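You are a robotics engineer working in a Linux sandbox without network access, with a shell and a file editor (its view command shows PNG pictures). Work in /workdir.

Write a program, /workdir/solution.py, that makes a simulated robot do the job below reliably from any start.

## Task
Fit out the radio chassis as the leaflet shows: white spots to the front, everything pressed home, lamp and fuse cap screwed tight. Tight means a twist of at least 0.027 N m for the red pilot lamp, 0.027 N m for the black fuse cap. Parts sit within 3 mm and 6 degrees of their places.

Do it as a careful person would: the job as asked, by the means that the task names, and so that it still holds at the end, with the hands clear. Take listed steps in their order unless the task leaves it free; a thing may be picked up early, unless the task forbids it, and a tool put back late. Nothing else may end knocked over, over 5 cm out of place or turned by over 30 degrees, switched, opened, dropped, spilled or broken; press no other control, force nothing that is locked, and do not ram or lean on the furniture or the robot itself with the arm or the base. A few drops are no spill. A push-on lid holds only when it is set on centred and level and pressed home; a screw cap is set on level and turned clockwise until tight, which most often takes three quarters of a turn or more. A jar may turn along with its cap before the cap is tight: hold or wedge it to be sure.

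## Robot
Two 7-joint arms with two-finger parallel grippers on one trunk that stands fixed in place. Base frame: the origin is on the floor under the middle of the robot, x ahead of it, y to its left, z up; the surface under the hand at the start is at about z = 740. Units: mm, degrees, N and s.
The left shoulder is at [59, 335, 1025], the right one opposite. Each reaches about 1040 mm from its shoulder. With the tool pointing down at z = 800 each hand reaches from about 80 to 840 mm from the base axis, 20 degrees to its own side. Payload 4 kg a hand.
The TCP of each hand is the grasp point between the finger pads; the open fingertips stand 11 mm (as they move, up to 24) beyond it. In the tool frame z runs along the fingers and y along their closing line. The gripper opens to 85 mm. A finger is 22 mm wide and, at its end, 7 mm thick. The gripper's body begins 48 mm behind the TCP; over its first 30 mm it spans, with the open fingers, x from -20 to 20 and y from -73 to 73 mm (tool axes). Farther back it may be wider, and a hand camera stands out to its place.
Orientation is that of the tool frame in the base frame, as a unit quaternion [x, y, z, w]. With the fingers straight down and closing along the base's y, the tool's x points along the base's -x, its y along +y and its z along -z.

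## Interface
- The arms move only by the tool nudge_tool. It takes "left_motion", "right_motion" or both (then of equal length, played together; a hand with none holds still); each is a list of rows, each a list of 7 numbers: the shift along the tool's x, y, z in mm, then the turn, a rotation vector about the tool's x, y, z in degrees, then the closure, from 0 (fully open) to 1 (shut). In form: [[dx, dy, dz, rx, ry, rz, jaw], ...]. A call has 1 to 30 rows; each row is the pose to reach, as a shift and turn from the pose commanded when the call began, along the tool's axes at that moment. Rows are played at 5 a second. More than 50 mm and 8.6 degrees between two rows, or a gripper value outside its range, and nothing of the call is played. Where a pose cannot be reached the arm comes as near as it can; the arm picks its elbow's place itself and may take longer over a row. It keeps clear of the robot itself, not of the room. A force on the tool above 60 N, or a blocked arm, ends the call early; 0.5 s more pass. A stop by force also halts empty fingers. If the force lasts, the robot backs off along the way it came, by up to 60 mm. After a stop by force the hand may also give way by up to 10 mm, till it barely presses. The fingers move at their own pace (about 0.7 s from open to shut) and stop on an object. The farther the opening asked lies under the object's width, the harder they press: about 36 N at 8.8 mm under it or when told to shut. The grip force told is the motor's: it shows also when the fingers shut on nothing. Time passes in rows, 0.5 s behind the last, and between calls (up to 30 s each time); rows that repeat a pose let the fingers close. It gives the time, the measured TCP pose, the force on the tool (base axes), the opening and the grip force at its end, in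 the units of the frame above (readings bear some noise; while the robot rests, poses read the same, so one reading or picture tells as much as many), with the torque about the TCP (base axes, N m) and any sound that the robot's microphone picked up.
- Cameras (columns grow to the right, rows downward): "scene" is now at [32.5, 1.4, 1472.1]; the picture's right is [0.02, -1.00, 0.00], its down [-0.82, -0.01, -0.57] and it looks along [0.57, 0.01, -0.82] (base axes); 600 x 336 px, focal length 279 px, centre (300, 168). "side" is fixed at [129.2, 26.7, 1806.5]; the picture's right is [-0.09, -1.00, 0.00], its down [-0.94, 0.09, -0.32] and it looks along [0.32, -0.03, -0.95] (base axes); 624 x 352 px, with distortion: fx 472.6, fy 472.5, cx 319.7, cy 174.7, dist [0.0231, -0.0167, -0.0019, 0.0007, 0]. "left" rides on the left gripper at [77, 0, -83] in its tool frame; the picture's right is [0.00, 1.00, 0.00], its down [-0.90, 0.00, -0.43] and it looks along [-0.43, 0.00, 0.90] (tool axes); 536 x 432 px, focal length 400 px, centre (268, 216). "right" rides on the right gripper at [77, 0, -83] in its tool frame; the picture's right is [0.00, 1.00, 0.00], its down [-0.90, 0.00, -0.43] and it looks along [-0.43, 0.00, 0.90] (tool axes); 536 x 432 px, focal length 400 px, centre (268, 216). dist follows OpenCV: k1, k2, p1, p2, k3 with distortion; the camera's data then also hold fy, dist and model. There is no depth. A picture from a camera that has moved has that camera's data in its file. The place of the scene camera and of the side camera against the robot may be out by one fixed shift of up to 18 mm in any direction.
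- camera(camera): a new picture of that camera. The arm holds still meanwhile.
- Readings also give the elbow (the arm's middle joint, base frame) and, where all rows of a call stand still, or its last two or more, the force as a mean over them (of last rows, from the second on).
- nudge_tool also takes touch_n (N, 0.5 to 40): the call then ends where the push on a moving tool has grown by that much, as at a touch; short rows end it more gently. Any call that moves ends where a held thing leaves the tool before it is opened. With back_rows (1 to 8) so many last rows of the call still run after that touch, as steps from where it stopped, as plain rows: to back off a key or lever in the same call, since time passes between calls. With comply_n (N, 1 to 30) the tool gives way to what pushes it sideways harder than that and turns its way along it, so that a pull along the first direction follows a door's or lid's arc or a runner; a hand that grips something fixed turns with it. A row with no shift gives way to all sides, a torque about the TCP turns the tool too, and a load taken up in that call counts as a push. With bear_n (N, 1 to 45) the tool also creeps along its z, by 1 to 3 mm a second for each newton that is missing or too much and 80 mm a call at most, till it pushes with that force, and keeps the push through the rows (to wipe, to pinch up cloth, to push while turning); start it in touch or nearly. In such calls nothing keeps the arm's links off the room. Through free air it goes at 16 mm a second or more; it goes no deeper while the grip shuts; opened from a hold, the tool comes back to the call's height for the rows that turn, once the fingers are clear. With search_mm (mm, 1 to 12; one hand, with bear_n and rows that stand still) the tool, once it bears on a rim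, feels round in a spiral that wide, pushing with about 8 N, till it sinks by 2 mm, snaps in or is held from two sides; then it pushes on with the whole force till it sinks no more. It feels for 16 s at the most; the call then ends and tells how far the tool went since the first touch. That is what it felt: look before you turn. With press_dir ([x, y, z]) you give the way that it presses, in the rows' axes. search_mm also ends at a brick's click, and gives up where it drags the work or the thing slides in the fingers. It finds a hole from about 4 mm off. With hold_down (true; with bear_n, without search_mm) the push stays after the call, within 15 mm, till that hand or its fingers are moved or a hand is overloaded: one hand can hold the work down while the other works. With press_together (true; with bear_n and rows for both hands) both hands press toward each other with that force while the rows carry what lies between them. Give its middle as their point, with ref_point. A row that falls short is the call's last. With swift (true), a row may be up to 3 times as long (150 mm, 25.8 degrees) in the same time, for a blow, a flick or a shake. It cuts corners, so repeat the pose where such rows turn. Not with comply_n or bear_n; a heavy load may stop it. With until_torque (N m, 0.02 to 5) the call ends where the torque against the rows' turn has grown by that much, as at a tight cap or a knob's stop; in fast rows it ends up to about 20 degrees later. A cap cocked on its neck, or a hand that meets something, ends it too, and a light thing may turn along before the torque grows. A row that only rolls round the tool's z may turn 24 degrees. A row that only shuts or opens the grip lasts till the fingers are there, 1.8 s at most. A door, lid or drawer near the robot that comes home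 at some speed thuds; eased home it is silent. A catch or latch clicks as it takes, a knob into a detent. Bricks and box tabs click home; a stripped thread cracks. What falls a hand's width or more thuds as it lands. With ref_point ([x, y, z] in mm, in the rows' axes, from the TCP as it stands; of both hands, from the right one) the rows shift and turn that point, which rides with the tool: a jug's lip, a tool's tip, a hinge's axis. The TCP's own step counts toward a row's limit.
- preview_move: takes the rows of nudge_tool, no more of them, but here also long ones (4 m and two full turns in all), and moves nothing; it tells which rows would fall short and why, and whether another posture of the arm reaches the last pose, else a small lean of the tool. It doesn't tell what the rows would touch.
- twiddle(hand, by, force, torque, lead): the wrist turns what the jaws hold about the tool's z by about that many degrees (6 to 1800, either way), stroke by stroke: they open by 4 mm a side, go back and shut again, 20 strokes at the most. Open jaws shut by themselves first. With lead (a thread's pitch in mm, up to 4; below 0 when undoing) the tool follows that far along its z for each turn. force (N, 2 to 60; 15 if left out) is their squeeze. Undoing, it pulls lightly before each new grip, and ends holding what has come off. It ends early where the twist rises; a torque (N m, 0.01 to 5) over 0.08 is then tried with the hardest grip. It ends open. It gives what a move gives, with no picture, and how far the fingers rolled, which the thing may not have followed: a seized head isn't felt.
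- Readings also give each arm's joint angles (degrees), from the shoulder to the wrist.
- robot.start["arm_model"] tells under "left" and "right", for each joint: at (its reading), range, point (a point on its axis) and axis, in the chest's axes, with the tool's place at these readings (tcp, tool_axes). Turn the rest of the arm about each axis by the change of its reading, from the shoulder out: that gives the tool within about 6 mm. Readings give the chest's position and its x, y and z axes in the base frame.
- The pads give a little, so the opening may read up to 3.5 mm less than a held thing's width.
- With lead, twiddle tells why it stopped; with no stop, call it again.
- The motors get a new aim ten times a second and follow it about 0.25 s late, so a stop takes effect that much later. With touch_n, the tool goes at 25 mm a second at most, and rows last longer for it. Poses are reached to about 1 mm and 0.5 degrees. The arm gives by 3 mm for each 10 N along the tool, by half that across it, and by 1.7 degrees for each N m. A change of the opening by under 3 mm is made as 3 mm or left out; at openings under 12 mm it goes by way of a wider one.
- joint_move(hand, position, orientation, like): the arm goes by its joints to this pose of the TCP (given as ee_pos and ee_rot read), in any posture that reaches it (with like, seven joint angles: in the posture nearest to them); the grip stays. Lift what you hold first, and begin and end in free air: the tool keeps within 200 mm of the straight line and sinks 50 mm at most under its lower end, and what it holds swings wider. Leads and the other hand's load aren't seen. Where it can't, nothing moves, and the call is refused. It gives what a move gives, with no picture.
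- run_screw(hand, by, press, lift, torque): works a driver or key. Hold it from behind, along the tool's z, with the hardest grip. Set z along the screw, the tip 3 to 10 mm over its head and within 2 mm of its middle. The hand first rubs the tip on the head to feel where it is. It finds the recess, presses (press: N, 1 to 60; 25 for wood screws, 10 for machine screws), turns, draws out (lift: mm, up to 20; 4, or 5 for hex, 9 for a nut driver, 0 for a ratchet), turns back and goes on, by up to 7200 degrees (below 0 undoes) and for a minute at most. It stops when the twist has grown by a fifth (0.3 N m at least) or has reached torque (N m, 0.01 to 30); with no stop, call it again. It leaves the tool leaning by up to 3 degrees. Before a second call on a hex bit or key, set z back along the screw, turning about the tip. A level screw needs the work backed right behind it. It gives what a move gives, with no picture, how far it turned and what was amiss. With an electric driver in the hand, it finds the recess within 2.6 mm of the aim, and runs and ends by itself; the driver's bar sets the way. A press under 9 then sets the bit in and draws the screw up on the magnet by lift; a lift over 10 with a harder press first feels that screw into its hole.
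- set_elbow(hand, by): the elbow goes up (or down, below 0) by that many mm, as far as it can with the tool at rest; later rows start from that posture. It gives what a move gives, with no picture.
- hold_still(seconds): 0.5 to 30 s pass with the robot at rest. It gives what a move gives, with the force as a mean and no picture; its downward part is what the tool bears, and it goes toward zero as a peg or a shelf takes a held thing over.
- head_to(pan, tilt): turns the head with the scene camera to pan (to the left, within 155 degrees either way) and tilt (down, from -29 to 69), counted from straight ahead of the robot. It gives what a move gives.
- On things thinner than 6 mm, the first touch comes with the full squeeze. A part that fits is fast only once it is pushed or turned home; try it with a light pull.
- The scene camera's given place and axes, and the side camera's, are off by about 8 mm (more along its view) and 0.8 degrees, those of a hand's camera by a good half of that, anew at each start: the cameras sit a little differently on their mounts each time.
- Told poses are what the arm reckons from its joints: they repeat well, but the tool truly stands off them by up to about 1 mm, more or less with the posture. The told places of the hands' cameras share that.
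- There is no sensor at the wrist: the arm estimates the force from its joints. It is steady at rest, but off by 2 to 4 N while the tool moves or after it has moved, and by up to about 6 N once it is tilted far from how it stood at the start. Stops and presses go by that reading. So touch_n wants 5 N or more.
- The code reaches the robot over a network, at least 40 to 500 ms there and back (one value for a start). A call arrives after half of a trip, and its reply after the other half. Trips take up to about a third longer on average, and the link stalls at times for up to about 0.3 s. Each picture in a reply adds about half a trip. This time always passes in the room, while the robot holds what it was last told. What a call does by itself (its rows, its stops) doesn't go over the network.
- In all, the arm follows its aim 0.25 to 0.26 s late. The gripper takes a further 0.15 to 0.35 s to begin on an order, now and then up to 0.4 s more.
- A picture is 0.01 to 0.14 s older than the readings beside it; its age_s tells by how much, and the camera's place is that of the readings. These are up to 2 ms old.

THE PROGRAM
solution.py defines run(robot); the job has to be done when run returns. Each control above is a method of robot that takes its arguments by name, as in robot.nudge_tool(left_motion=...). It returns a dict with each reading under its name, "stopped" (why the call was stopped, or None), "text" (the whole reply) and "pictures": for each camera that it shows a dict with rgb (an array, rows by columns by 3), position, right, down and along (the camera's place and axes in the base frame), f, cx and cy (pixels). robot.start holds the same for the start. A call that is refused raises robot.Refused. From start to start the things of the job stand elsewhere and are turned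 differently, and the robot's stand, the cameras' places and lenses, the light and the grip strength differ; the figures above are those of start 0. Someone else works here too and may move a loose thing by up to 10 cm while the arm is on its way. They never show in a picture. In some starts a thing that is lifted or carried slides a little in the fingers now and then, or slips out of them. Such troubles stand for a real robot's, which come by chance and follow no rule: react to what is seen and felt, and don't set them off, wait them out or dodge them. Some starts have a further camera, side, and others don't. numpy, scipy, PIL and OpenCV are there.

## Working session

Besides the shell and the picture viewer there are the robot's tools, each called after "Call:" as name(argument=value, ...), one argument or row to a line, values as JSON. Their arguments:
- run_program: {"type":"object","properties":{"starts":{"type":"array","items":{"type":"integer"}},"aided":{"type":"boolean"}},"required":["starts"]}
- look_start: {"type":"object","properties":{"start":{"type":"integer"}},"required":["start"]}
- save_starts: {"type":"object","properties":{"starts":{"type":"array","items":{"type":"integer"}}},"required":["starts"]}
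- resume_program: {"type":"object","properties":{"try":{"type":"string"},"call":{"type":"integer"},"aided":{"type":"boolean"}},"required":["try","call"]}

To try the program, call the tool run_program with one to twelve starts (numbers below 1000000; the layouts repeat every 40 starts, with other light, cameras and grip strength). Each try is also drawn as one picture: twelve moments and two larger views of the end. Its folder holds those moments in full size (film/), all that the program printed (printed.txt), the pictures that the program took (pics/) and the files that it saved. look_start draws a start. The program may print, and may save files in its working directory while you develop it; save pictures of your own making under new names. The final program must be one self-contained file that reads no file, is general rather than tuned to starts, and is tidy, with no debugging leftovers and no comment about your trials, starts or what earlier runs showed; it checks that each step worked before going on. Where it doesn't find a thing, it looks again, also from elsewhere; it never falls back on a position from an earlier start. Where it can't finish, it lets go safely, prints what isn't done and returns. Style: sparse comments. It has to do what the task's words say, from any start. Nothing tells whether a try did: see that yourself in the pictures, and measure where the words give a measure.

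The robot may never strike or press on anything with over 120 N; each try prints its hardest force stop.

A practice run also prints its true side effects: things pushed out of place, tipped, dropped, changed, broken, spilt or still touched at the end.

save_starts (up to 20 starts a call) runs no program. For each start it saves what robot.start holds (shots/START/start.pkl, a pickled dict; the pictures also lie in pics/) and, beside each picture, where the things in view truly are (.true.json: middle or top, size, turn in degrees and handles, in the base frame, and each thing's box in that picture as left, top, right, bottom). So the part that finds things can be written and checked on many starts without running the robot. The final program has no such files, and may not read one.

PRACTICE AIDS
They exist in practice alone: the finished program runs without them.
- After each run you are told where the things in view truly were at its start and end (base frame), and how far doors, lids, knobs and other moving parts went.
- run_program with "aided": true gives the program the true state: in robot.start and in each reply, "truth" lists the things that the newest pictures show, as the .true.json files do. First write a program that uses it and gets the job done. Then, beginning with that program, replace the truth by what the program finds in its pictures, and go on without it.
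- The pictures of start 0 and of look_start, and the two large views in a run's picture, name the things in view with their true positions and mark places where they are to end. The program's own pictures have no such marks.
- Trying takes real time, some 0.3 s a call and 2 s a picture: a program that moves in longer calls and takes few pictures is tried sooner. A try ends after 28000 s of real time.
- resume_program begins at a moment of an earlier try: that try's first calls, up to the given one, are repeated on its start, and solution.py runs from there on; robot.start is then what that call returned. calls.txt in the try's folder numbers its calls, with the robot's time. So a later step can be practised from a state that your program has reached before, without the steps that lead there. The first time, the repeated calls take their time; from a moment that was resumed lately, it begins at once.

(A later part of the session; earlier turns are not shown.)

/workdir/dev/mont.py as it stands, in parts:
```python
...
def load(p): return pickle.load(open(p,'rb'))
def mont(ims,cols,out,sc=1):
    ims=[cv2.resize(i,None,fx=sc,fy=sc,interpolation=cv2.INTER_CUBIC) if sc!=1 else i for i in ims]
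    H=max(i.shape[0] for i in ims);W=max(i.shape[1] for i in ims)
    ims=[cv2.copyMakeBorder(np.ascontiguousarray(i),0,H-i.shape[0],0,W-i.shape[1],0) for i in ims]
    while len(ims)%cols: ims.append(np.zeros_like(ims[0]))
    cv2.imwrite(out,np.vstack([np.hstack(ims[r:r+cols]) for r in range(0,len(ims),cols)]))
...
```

View /workdir/start0/pics/000_side.png

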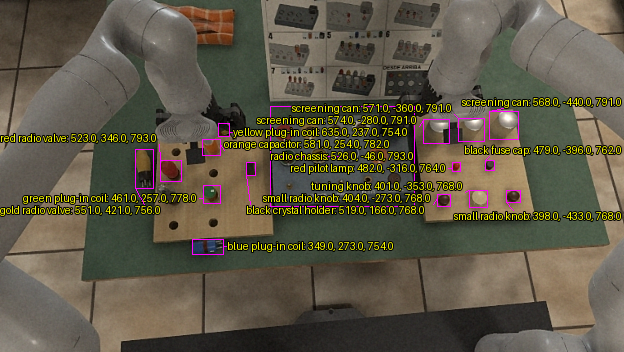

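```bash
cd /workdir && cat dev/mont.py dev/t_boards.py; head -60 all_truth.txt; ls runs/*/ | head -120; ls shots/0/pics; python3 -c "
import pickle
s=pickle.load(open('shots/0/start.pkl','rb'));print(s.keys()); print(s['pictures'].keys()); print({k:v for k,v in s['pictures']['left'].items() if k!='rgb'})"
```

```text
import cv2,numpy as np,pickle,sys,glob
def load(p): return pickle.load(open(p,'rb'))
def mont(ims,cols,out,sc=1):
    ims=[cv2.resize(i,None,fx=sc,fy=sc,interpolation=cv2.INTER_CUBIC) if sc!=1 else i for i in ims]
    H=max(i.shape[0] for i in ims);W=max(i.shape[1] for i in ims)
    ims=[cv2.copyMakeBorder(np.ascontiguousarray(i),0,H-i.shape[0],0,W-i.shape[1],0) for i in ims]
    while len(ims)%cols: ims.append(np.zeros_like(ims[0]))
    cv2.imwrite(out,np.vstack([np.hstack(ims[r:r+cols]) for r in range(0,len(ims),cols)]))
if __name__=='__main__':
    d=sys.argv[1]; cols=int(sys.argv[2]); sc=float(sys.argv[3])
    ims=[]
    for n in sys.argv[4:]:
        f=glob.glob(f'{d}/{n}.pkl')
        im=load(f[0])[0]['rgb'][::-1,::-1,::-1] if f else cv2.imread(glob.glob(f'{d}/pics/{n}*.png')[0])[::-1,::-1]
        im=np.ascontiguousarray(im); cv2.putText(im,n,(150,14),0,.5,(0,255,255),1); ims.append(im)
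    mont(ims,cols,'/workdir/pics/m.png',sc)
import sys,pickle,json,time;sys.path.insert(0,'/workdir/dev')
from sol import *
for s in range(40):
    d=pickle.load(open(f'shots/{s}/start.pkl','rb'))
    T={t['name']:t for t in json.load(open(f'shots/{s}/pics/000_scene.true.json'))['things']}
    v=View(d['pictures']['scene']); ch,rack,tray=make_boards(); t=time.time()
    p,sc=match_board(ch,v,(560,0),350,range(0,360,5),6)
    c=p[:3,3]
    r,sr=match_board(tray,v,c+[0,330,0],230,range(0,90,5),6)
    q,sq=match_board(tray,v,c-[0,330,0],230,range(0,90,5),6)
    tc=T['radio chassis']; k=T['tuning knob']; tt=to_world(shift(*k['centre'])@rz(k['yaw']),[0,80,0])
    print(s,'ch',(c-tc['centre'])[:2].round(),round(wrap(bearing(p[:3,0])-tc['yaw'])),round(sc,2),'tray',(q[:3,3]-tt)[:2].round(),round(wrap(bearing(q[:3,0])-k['yaw'],90)),round(sq,2),'rack',r[:2,3].round(),round(sr,2),round(time.time()-t,1))
class R: start=d
for h in('left','right'):
    a=Arm(R,h); print(a.forward(a.joints)[:3,3]-a.pose[:3,3],a.flange.round(2)[:3,:3].tolist(),a.upper,a.fore,a.hand); q=a.posture(a.pose@rz(40*-a.sign)); print(q,(a.forward(q)-a.pose@rz(-40*a.sign)).round(2).max())
-- 0 ['left', 'right', 'scene', 'side']
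   black crystal holder [519.0, 166.0, 768.0] [24.0, 20.0, 41.0] -1.0 0 [748.0, 789.0] 
   black fuse cap [479.0, -396.0, 762.0] [19.0, 19.0, 26.0] -92.0 0 [749.0, 775.0] 
   blue plug-in coil [349.0, 273.0, 754.0] [28.0, 28.0, 64.0] 3.0 90 [737.0, 770.0] 
   gold radio valve [551.0, 421.0, 756.0] [33.0, 33.0, 95.0] 101.0 89 [731.0, 780.0] 
   green plug-in coil [461.0, 257.0, 778.0] [28.0, 28.0, 64.0] -1.0 0 [746.0, 810.0] 
   orange capacitor [581.0, 254.0, 782.0] [30.0, 30.0, 73.0] -1.0 0 [746.0, 819.0] 
   radio chassis [526.0, -46.0, 793.0] [320.0, 200.0, 106.0] -91.0 0 [740.0, 846.0] 
   red pilot lamp [482.0, -316.0, 764.0] [16.0, 16.0, 31.0] -92.0 0 [749.0, 780.0] 
   red radio valve [523.0, 346.0, 793.0] [33.0, 33.0, 95.0] -1.0 0 [746.0, 841.0] 
   screening can [568.0, -440.0, 791.0] [47.0, 47.0, 64.0] -92.0 0 [759.0, 823.0] 
   screening can [571.0, -360.0, 791.0] [47.0, 47.0, 64.0] -92.0 0 [759.0, 823.0] 
   screening can [574.0, -280.0, 791.0] [47.0, 47.0, 64.0] -92.0 0 [759.0, 823.0] 
   small radio knob [398.0, -433.0, 768.0] [26.0, 26.0, 18.0] -92.0 0 [759.0, 777.0] 
   small radio knob [404.0, -273.0, 768.0] [26.0, 26.0, 18.0] -92.0 0 [759.0, 777.0] 
   tuning knob [401.0, -353.0, 768.0] [38.0, 38.0, 18.0] -92.0 0 [759.0, 777.0] 
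   yellow plug-in coil [635.0, 237.0, 754.0] [28.0, 28.0, 64.0] -170.0 90 [737.0, 770.0] 
-- 1 ['left', 'right', 'scene', 'side']
   black crystal holder [476.0, 520.0, 750.0] [24.0, 20.0, 41.0] 41.0 90 [740.0, 760.0] 
   black fuse cap [392.0, -354.0, 762.0] [19.0, 19.0, 26.0] -98.0 0 [749.0, 775.0] 
   blue plug-in coil [310.0, 472.0, 754.0] [28.0, 28.0, 64.0] -93.0 90 [734.0, 773.0] 
   gold radio valve [588.0, 426.0, 793.0] [33.0, 33.0, 95.0] -106.0 0 [746.0, 841.0] 
   green plug-in coil [485.0, 394.0, 778.0] [28.0, 28.0, 64.0] -106.0 0 [746.0, 810.0] 
   orange capacitor [451.0, 279.0, 782.0] [30.0, 30.0, 73.0] -106.0 0 [746.0, 819.0] 
   radio chassis [470.0, 7.0, 793.0] [320.0, 200.0, 106.0] -95.0 0 [740.0, 846.0] 
   red pilot lamp [404.0, -275.0, 764.0] [16.0, 16.0, 31.0] -98.0 0 [749.0, 780.0] 
   red radio valve [342.0, 197.0, 756.0] [33.0, 33.0, 95.0] 92.0 88 [734.0, 779.0] 
   screening can [475.0, -407.0, 791.0] [47.0, 47.0, 64.0] -98.0 0 [759.0, 823.0] 
   screening can [487.0, -328.0, 791.0] [47.0, 47.0, 64.0] -98.0 0 [759.0, 823.0] 
   screening can [499.0, -248.0, 791.0] [47.0, 47.0, 64.0] -98.0 0 [759.0, 823.0] 
   small radio knob [307.0, -382.0, 768.0] [26.0, 26.0, 18.0] -98.0 0 [759.0, 777.0] 
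   small radio knob [331.0, -223.0, 768.0] [26.0, 26.0, 18.0] -98.0 0 [759.0, 777.0] 
   tuning knob [319.0, -302.0, 768.0] [38.0, 38.0, 18.0] -98.0 0 [759.0, 777.0] 
   yellow plug-in coil [468.0, 337.0, 778.0] [28.0, 28.0, 64.0] -106.0 0 [746.0, 810.0] 
-- 2 ['left', 'right', 'scene', 'side']
   black crystal holder [321.0, 149.0, 750.0] [24.0, 20.0, 41.0] 45.0 90 [740.0, 760.0] 
   black fuse cap [569.0, -358.0, 762.0] [19.0, 19.0, 26.0] -84.0 0 [749.0, 775.0] 
   blue plug-in coil [429.0, 399.0, 778.0] [28.0, 28.0, 64.0] -79.0 0 [746.0, 810.0] 
   gold radio valve [515.0, 514.0, 756.0] [33.0, 33.0, 95.0] 111.0 88 [735.0, 778.0] 
   green plug-in coil [440.0, 340.0, 778.0] [28.0, 28.0, 64.0] -79.0 0 [746.0, 810.0] 
   orange capacitor [507.0, 167.0, 755.0] [30.0, 30.0, 73.0] -83.0 90 [737.0, 773.0] 
   radio chassis [529.0, -34.0, 793.0] [320.0, 200.0, 106.0] 2.0 0 [740.0, 846.0] 
   red pilot lamp [561.0, -279.0, 764.0] [16.0, 16.0, 31.0] -84.0 0 [749.0, 780.0] 
   red radio valve [647.0, 197.0, 756.0] [33.0, 33.0, 95.0] -142.0 88 [737.0, 775.0] 
   screening can [646.0, -230.0, 791.0] [47.0, 47.0, 64.0] -84.0 0 [759.0, 823.0] 
   screening can [655.0, -309.0, 791.0] [47.0, 47.0, 64.0] -84.0 0 [759.0, 823.0] 
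   screening can [663.0, -389.0, 791.0] [47.0, 47.0, 64.0] -84.0 0 [759.0, 823.0] 
   small radio knob [477.0, -247.0, 768.0] [26.0, 26.0, 18.0] -84.0 0 [759.0, 777.0] 
   small radio knob [494.0, -406.0, 768.0] [26.0, 26.0, 18.0] -84.0 0 [759.0, 777.0] 
   tuning knob [485.0, -326.0, 768.0] [38.0, 38.0, 18.0] -84.0 0 [759.0, 777.0] 
   yellow plug-in coil [451.0, 281.0, 778.0] [28.0, 28.0, 64.0] -79.0 0 [746.0, 810.0] 
-- 3 ['left', 'right', 'scene', 'side']
   black crystal holder [309.0, 348.0, 756.0] [24.0, 20.0, 41.0] -81.0 109 [740.0, 772.0] 
   black fuse cap [574.0, -368.0, 762.0] [19.0, 19.0, 26.0] -73.0 0 [749.0, 775.0] 
   blue plug-in coil [402.0, 469.0, 754.0] [28.0, 28.0, 64.0] -123.0 90 [737.0, 770.0] 
   gold radio valve [502.0, 506.0, 756.0] [33.0, 33.0, 95.0] -175.0 88 [738.0, 774.0] 
   green plug-in coil [459.0, 343.0, 778.0] [28.0, 28.0, 64.0] -81.0 0 [746.0, 810.0] 
   orange capacitor [477.0, 224.0, 782.0] [30.0, 30.0, 73.0] -81.0 0 [746.0, 819.0] 
   radio chassis [552.0, 3.0, 793.0] [320.0, 200.0, 106.0] -81.0 0 [740.0, 846.0] 
   red pilot lamp [551.0, -291.0, 764.0] [16.0, 16.0, 31.0] -73.0 0 [749.0, 780.0] 
runs/004_start0/:
calls.txt
ch0.pkl
ch1.pkl
ch2.pkl
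film.png
leaf_0_212.pkl
leaf_0_355.pkl
leaf_0_70.pkl
leaf_1_212.pkl
leaf_1_355.pkl
leaf_1_70.pkl
leaf_2_212.pkl
leaf_2_355.pkl
leaf_2_70.pkl
ltray.pkl
ltray2.pkl
ltray3.pkl
ltray4.pkl
printed.txt
solution.py
tray.pkl
tray2.pkl

runs/005_start0/:
G0.3.pkl
G0.55.pkl
G0.75.pkl
G0.pkl
G1.pkl
Gs.pkl
L0.pkl
L1.pkl
L2.pkl
L3.pkl
L4.pkl
L5.pkl
L6.pkl
R0.pkl
R1.pkl
R10.pkl
R2.pkl
R3.pkl
R4.pkl
R5.pkl
R6.pkl
R7.pkl
R8.pkl
R9.pkl
Rlow0.pkl
Rlow1.pkl
calls.txt
film
film.png
pics
printed.txt
solution.py

runs/006_start0/:
calls.txt
film
film.png
fuse0.pkl
fuse1.pkl
lamp0.pkl
lamp1.pkl
pics
printed.txt
small0.pkl
solution.py
tuning0.pkl

runs/007_start0/:
calls.txt
can.pkl
can1.pkl
cap.pkl
cap1.pkl
cry.pkl
cry1.pkl
film
film.png
gre.pkl
gre1.pkl
pics
printed.txt
red.pkl
red1.pkl
solution.py

runs/008_start0/:
calls.txt
film
film.png
pics
printed.txt
solution.py

runs/009_start0/:
bg.pkl
bg2.pkl
calls.txt
can.pkl
canh.pkl
cap.pkl
clear.pkl
film
film.png
fuse.pkl
fuseh.pkl
green.pkl
lamp.pkl
lamph.pkl
pics
printed.txt
red.pkl
small.pkl
smallh.pkl
solution.py
tuning.pkl
000_left.json
000_left.png
000_left.true.json
000_right.json
000_right.png
000_right.true.json
000_scene.json
000_scene.png
000_scene.true.json
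000_side.json
000_side.png
000_side.true.json
dict_keys(['stopped', 'text', 'clock', 'left_ee_pos', 'left_ee_rot', 'left_force', 'left_moment', 'left_grip_width', 'left_finger_force', 'left_joint angles', 'left_elbow', 'right_ee_pos', 'right_ee_rot', 'right_force', 'right_moment', 'right_grip_width', 'right_finger_force', 'right_joint angles', 'right_elbow', 'chest position', 'chest axes', 'head pan, tilt', 'pictures', 'arm_model'])
dict_keys(['scene', 'right', 'left', 'side'])
{'position': array([ 425.8,  210.6, 1099.4]), 'right': array([-2.1e-03,  1.0e+00, -3.0e-04]), 'down': array([0.9024, 0.002 , 0.4309]), 'along': array([ 4.309e-01,  7.000e-04, -9.024e-01]), 'f': 399.5, 'cx': 268.0, 'cy': 216.0, 'age_s': 0.015}
```

```bash
cd /workdir && python3 dev/mont.py runs/004_start0 3 1 ch0 ltray ltray2 ltray3 ltray4 tray && cp pics/m.png pics/m1.png && python3 dev/mont.py runs/007_start0 3 1 cry cap gre red can can1 && cp pics/m.png pics/m2.png; cat shots/0/pics/000_left.true.json | head -60
```

```text
{"time_s": 0.0, "things": [{"name": "radio chassis", "centre": [526.0, -46.0, 793.0], "size": [320.0, 200.0, 106.0], "yaw": -91.0, "tilt": 0, "foot_top_z": [740.0, 846.0], "box": [0, 23, 174, 269]}, {"name": "black fuse cap", "centre": [479.0, -396.0, 762.0], "size": [19.0, 19.0, 26.0], "yaw": -92.0, "tilt": 0, "foot_top_z": [749.0, 775.0]}, {"name": "red pilot lamp", "centre": [482.0, -316.0, 764.0], "size": [16.0, 16.0, 31.0], "yaw": -92.0, "tilt": 0, "foot_top_z": [749.0, 780.0]}, {"name": "tuning knob", "centre": [401.0, -353.0, 768.0], "size": [38.0, 38.0, 18.0], "yaw": -92.0, "tilt": 0, "foot_top_z": [759.0, 777.0]}, {"name": "small radio knob", "centre": [404.0, -273.0, 768.0], "size": [26.0, 26.0, 18.0], "yaw": -92.0, "tilt": 0, "foot_top_z": [759.0, 777.0]}, {"name":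 "small radio knob", "centre": [398.0, -433.0, 768.0], "size": [26.0, 26.0, 18.0], "yaw": -92.0, "tilt": 0, "foot_top_z": [759.0, 777.0]}, {"name": "black crystal holder", "centre": [519.0, 166.0, 768.0], "size": [24.0, 20.0, 41.0], "yaw": -1.0, "tilt": 0, "foot_top_z": [748.0, 789.0], "box": [203, 127, 232, 164]}, {"name": "orange capacitor", "centre": [581.0, 254.0, 782.0], "size": [30.0, 30.0, 73.0], "yaw": -1.0, "tilt": 0, "foot_top_z": [746.0, 819.0], "box": [303, 190, 346, 250]}, {"name": "green plug-in coil", "centre": [461.0, 257.0, 778.0], "size": [28.0, 28.0, 64.0], "yaw": -1.0, "tilt": 0, "foot_top_z": [746.0, 810.0], "box": [312, 50, 360, 96]}, {"name": "yellow plug-in coil", "centre": [635.0, 237.0, 754.0], "size": [28.0, 28.0, 64.0], "yaw": -170.0, "tilt": 90, "foot_top_z": [737.0, 770.0], "box": [265, 238, 332, 269]}, {"name": "blue plug-in coil", "centre": [349.0, 273.0, 754.0], "size": [28.0, 28.0, 64.0], "yaw": 3.0, "tilt": 90, "foot_top_z": [737.0, 770.0]}, {"name": "screening can", "centre": [574.0, -280.0, 791.0], "size": [47.0, 47.0, 64.0], "yaw": -92.0, "tilt": 0, "foot_top_z": [759.0, 823.0]}, {"name": "screening can", "centre": [571.0, -360.0, 791.0], "size": [47.0, 47.0, 64.0], "yaw": -92.0, "tilt": 0, "foot_top_z": [759.0, 823.0]}, {"name": "screening can", "centre": [568.0, -440.0, 791.0], "size": [47.0, 47.0, 64.0], "yaw": -92.0, "tilt": 0, "foot_top_z": [759.0, 823.0]}, {"name": "red radio valve", "centre": [523.0, 346.0, 793.0], "size": [33.0, 33.0, 95.0], "yaw": -1.0, "tilt": 0, "foot_top_z": [746.0, 841.0], "box": [410, 127, 481, 186]}, {"name": "gold radio valve", "centre": [551.0, 421.0, 756.0], "size": [33.0, 33.0, 95.0], "yaw": 101.0, "tilt": 89, "foot_top_z": [731.0, 780.0], "box": [482, 118, 526, 221]}]}
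```

View /workdir/pics/m1.png

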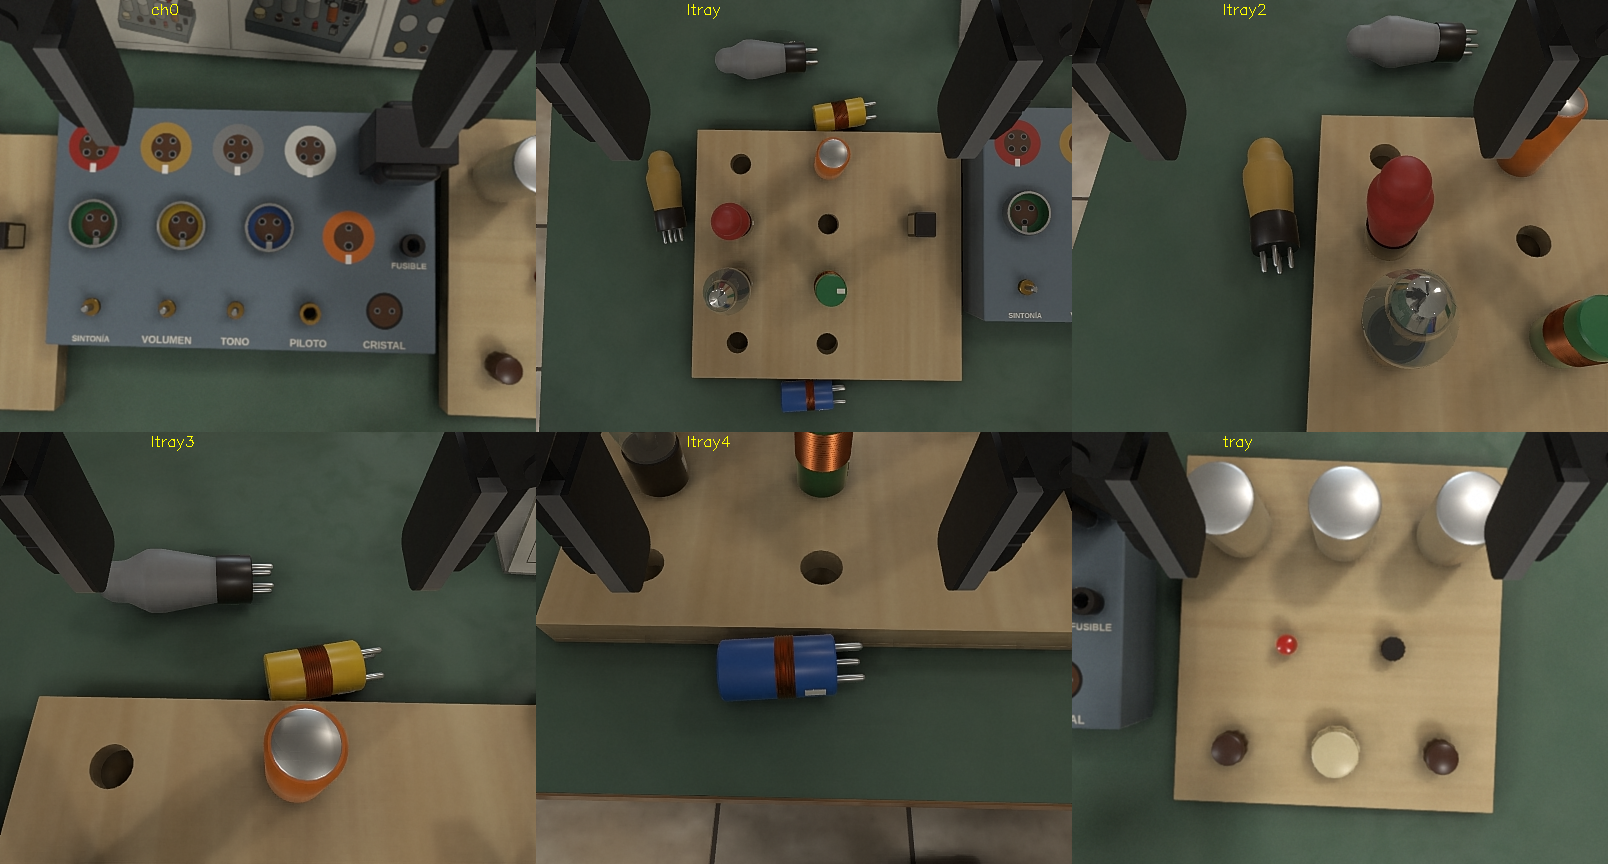

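View /workdir/pics/m2.png

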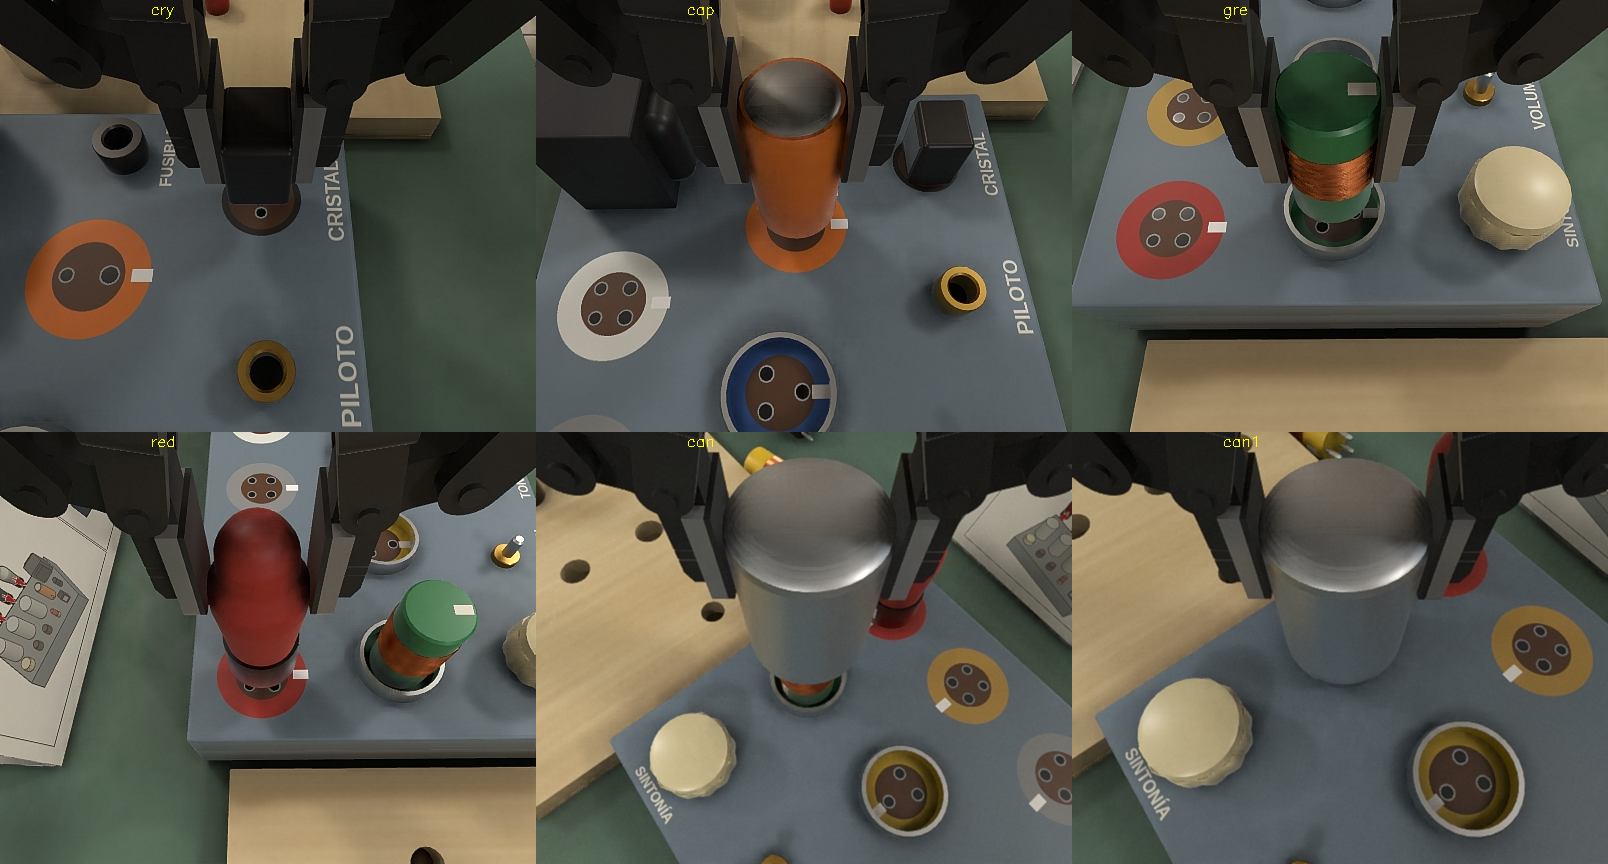

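```bash
cd /workdir && python3 -c "
import sys;sys.path.insert(0,'dev')
from mont import *
ims=[]
for s in (2,5,9,13,17,22,27,33,36):
    im=cv2.imread(f'shots/{s}/pics/000_scene.png'); cv2.putText(im,str(s),(5,20),0,.7,(0,255,255),2); ims.append(im)
mont(ims,3,'pics/m.png')
"; grep -E "chassis|^--" all_truth.txt | awk '/^--/{s=$2} /chassis/{print s,$3,$4,$9}' | tr -d '[,' | python3 -c "
import sys,numpy as np
for l in sys.stdin:
    s,x,y,a=map(float,l.split()); c,sn=np.cos(np.radians(a)),np.sin(np.radians(a))
    def w(p): return np.array([x+c*p[0]-sn*p[1],y+sn*p[0]+c*p[1]])
    d=lambda p,k:round(np.linalg.norm(w(p)-[59,335*k]))
    print(int(s),(x,y,a),'fuse R/L',d((138,-12),-1),d((138,-12),1),'lamp',d((56,-68),-1),'tun',d((-122,-68),-1),'| L: xtal',d((118,-66),1),'cap',d((88,-6),1),'clear',d((55,66),1),'red',d((-128,66),1))
"
```

```text
0 (526.0, -46.0, -91.0) fuse R/L 477 688 lamp 462 tun 575 | L: xtal 638 cap 656 clear 689 red 593
1 (470.0, 7.0, -95.0) fuse R/L 438 605 lamp 447 tun 588 | L: xtal 553 cap 575 clear 611 red 530
2 (529.0, -34.0, 2.0) fuse R/L 676 715 lamp 578 tun 419 | L: xtal 731 cap 671 clear 603 red 458
3 (552.0, 3.0, -81.0) fuse R/L 541 688 lamp 513 tun 605 | L: xtal 640 cap 654 clear 680 red 572
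4 (572.0, -77.0, -78.0) fuse R/L 543 763 lamp 496 tun 556 | L: xtal 719 cap 725 clear 742 red 615
5 (533.0, -1.0, -90.0) fuse R/L 502 662 lamp 492 tun 611 | L: xtal 610 cap 632 clear 667 red 579
6 (635.0, -14.0, -101.0) fuse R/L 570 722 lamp 571 tun 700 | L: xtal 666 cap 703 clear 755 red 706
7 (618.0, 27.0, -76.0) fuse R/L 623 732 lamp 584 tun 656 | L: xtal 683 cap 697 clear 724 red 615
8 (613.0, -73.0, -85.0) fuse R/L 568 778 lamp 530 tun 607 | L: xtal 729 cap 745 clear 774 red 668
9 (557.0, -4.0, -97.0) fuse R/L 508 667 lamp 510 tun 641 | L: xtal 613 cap 643 clear 687 red 619
10 (623.0, -50.0, -85.0) fuse R/L 583 770 lamp 549 tun 630 | L: xtal 719 cap 738 clear 769 red 668
11 (458.0, -38.0, 8.0) fuse R/L 618 650 lamp 521 tun 358 | L: xtal 674 cap 610 clear 536 red 418
12 (634.0, -34.0, -103.0) fuse R/L 559 731 lamp 561 tun 691 | L: xtal 674 cap 712 clear 764 red 717
13 (577.0, -162.0, -4.0) fuse R/L 672 835 lamp 578 tun 408 | L: xtal 851 cap 791 clear 723 red 578
14 (665.0, -23.0, -103.0) fuse R/L 591 746 lamp 594 tun 722 | L: xtal 689 cap 730 clear 784 red 742
15 (626.0, 13.0, -86.0) fuse R/L 602 729 lamp 579 tun 676 | L: xtal 676 cap 700 clear 738 red 652
16 (594.0, -31.0, -170.0) fuse R/L 493 548 lamp 591 tun 753 | L: xtal 519 cap 584 clear 661 red 787
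17 (493.0, 8.0, -90.0) fuse R/L 469 628 lamp 465 tun 592 | L: xtal 577 cap 596 clear 629 red 538
18 (484.0, -159.0, -97.0) fuse R/L 398 744 lamp 374 tun 482 | L: xtal 695 cap 710 clear 738 red 630
19 (464.0, 5.0, 22.0) fuse R/L 659 610 lamp 567 tun 393 | L: xtal 641 cap 575 clear 498 red 411
20 (451.0, -44.0, -88.0) fuse R/L 414 645 lamp 401 tun 520 | L: xtal 599 cap 608 clear 631 red 517
21 (584.0, -51.0, -178.0) fuse R/L 484 541 lamp 583 tun 736 | L: xtal 519 cap 581 clear 655 red 793
22 (654.0, -38.0, 9.0) fuse R/L 795 818 lamp 703 tun 529 | L: xtal 835 cap 774 clear 706 red 563
23 (573.0, -8.0, 68.0) fuse R/L 732 617 lamp 695 tun 564 | L: xtal 671 cap 612 clear 544 red 596
24 (631.0, -80.0, -95.0) fuse R/L 561 777 lamp 540 tun 641 | L: xtal 724 cap 751 clear 792 red 712
25 (533.0, -92.0, -166.0) fuse R/L 403 561 lamp 500 tun 668 | L: xtal 521 cap 588 clear 667 red 767
26 (578.0, -41.0, 107.0) fuse R/L 652 546 lamp 676 tun 650 | L: xtal 599 cap 577 clear 558 red 715
27 (465.0, 5.0, -89.0) fuse R/L 445 613 lamp 441 tun 570 | L: xtal 565 cap 580 clear 609 red 511
28 (586.0, -26.0, -77.0) fuse R/L 573 739 lamp 530 tun 598 | L: xtal 693 cap 702 clear 724 red 605
29 (608.0, -14.0, -75.0) fuse R/L 602 751 lamp 557 tun 618 | L: xtal 705 cap 714 clear 736 red 616
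30 (678.0, -17.0, -85.0) fuse R/L 645 790 lamp 612 tun 693 | L: xtal 737 cap 761 clear 798 red 708
31 (603.0, 56.0, -83.0) fuse R/L 604 690 lamp 584 tun 683 | L: xtal 637 cap 660 clear 697 red 611
32 (588.0, -129.0, -103.0) fuse R/L 492 769 lamp 480 tun 597 | L: xtal 714 cap 744 clear 788 red 716
33 (540.0, -81.0, -89.0) fuse R/L 485 728 lamp 458 tun 556 | L: xtal 678 cap 694 clear 722 red 616
34 (478.0, -32.0, -97.0) fuse R/L 425 636 lamp 429 tun 567 | L: xtal 585 cap 606 clear 643 red 558
35 (621.0, -27.0, -102.0) fuse R/L 550 719 lamp 553 tun 683 | L: xtal 662 cap 699 clear 750 red 700
36 (611.0, -25.0, -94.0) fuse R/L 558 727 lamp 546 tun 658 | L: xtal 672 cap 701 clear 744 red 670
37 (578.0, -76.0, -2.0) fuse R/L 700 784 lamp 603 tun 440 | L: xtal 796 cap 738 clear 673 red 520
38 (621.0, -56.0, -83.0) fuse R/L 584 776 lamp 546 tun 619 | L: xtal 726 cap 742 clear 771 red 663
39 (435.0, 37.0, -89.0) fuse R/L 435 570 lamp 441 tun 580 | L: xtal 521 cap 536 clear 566 red 471
```

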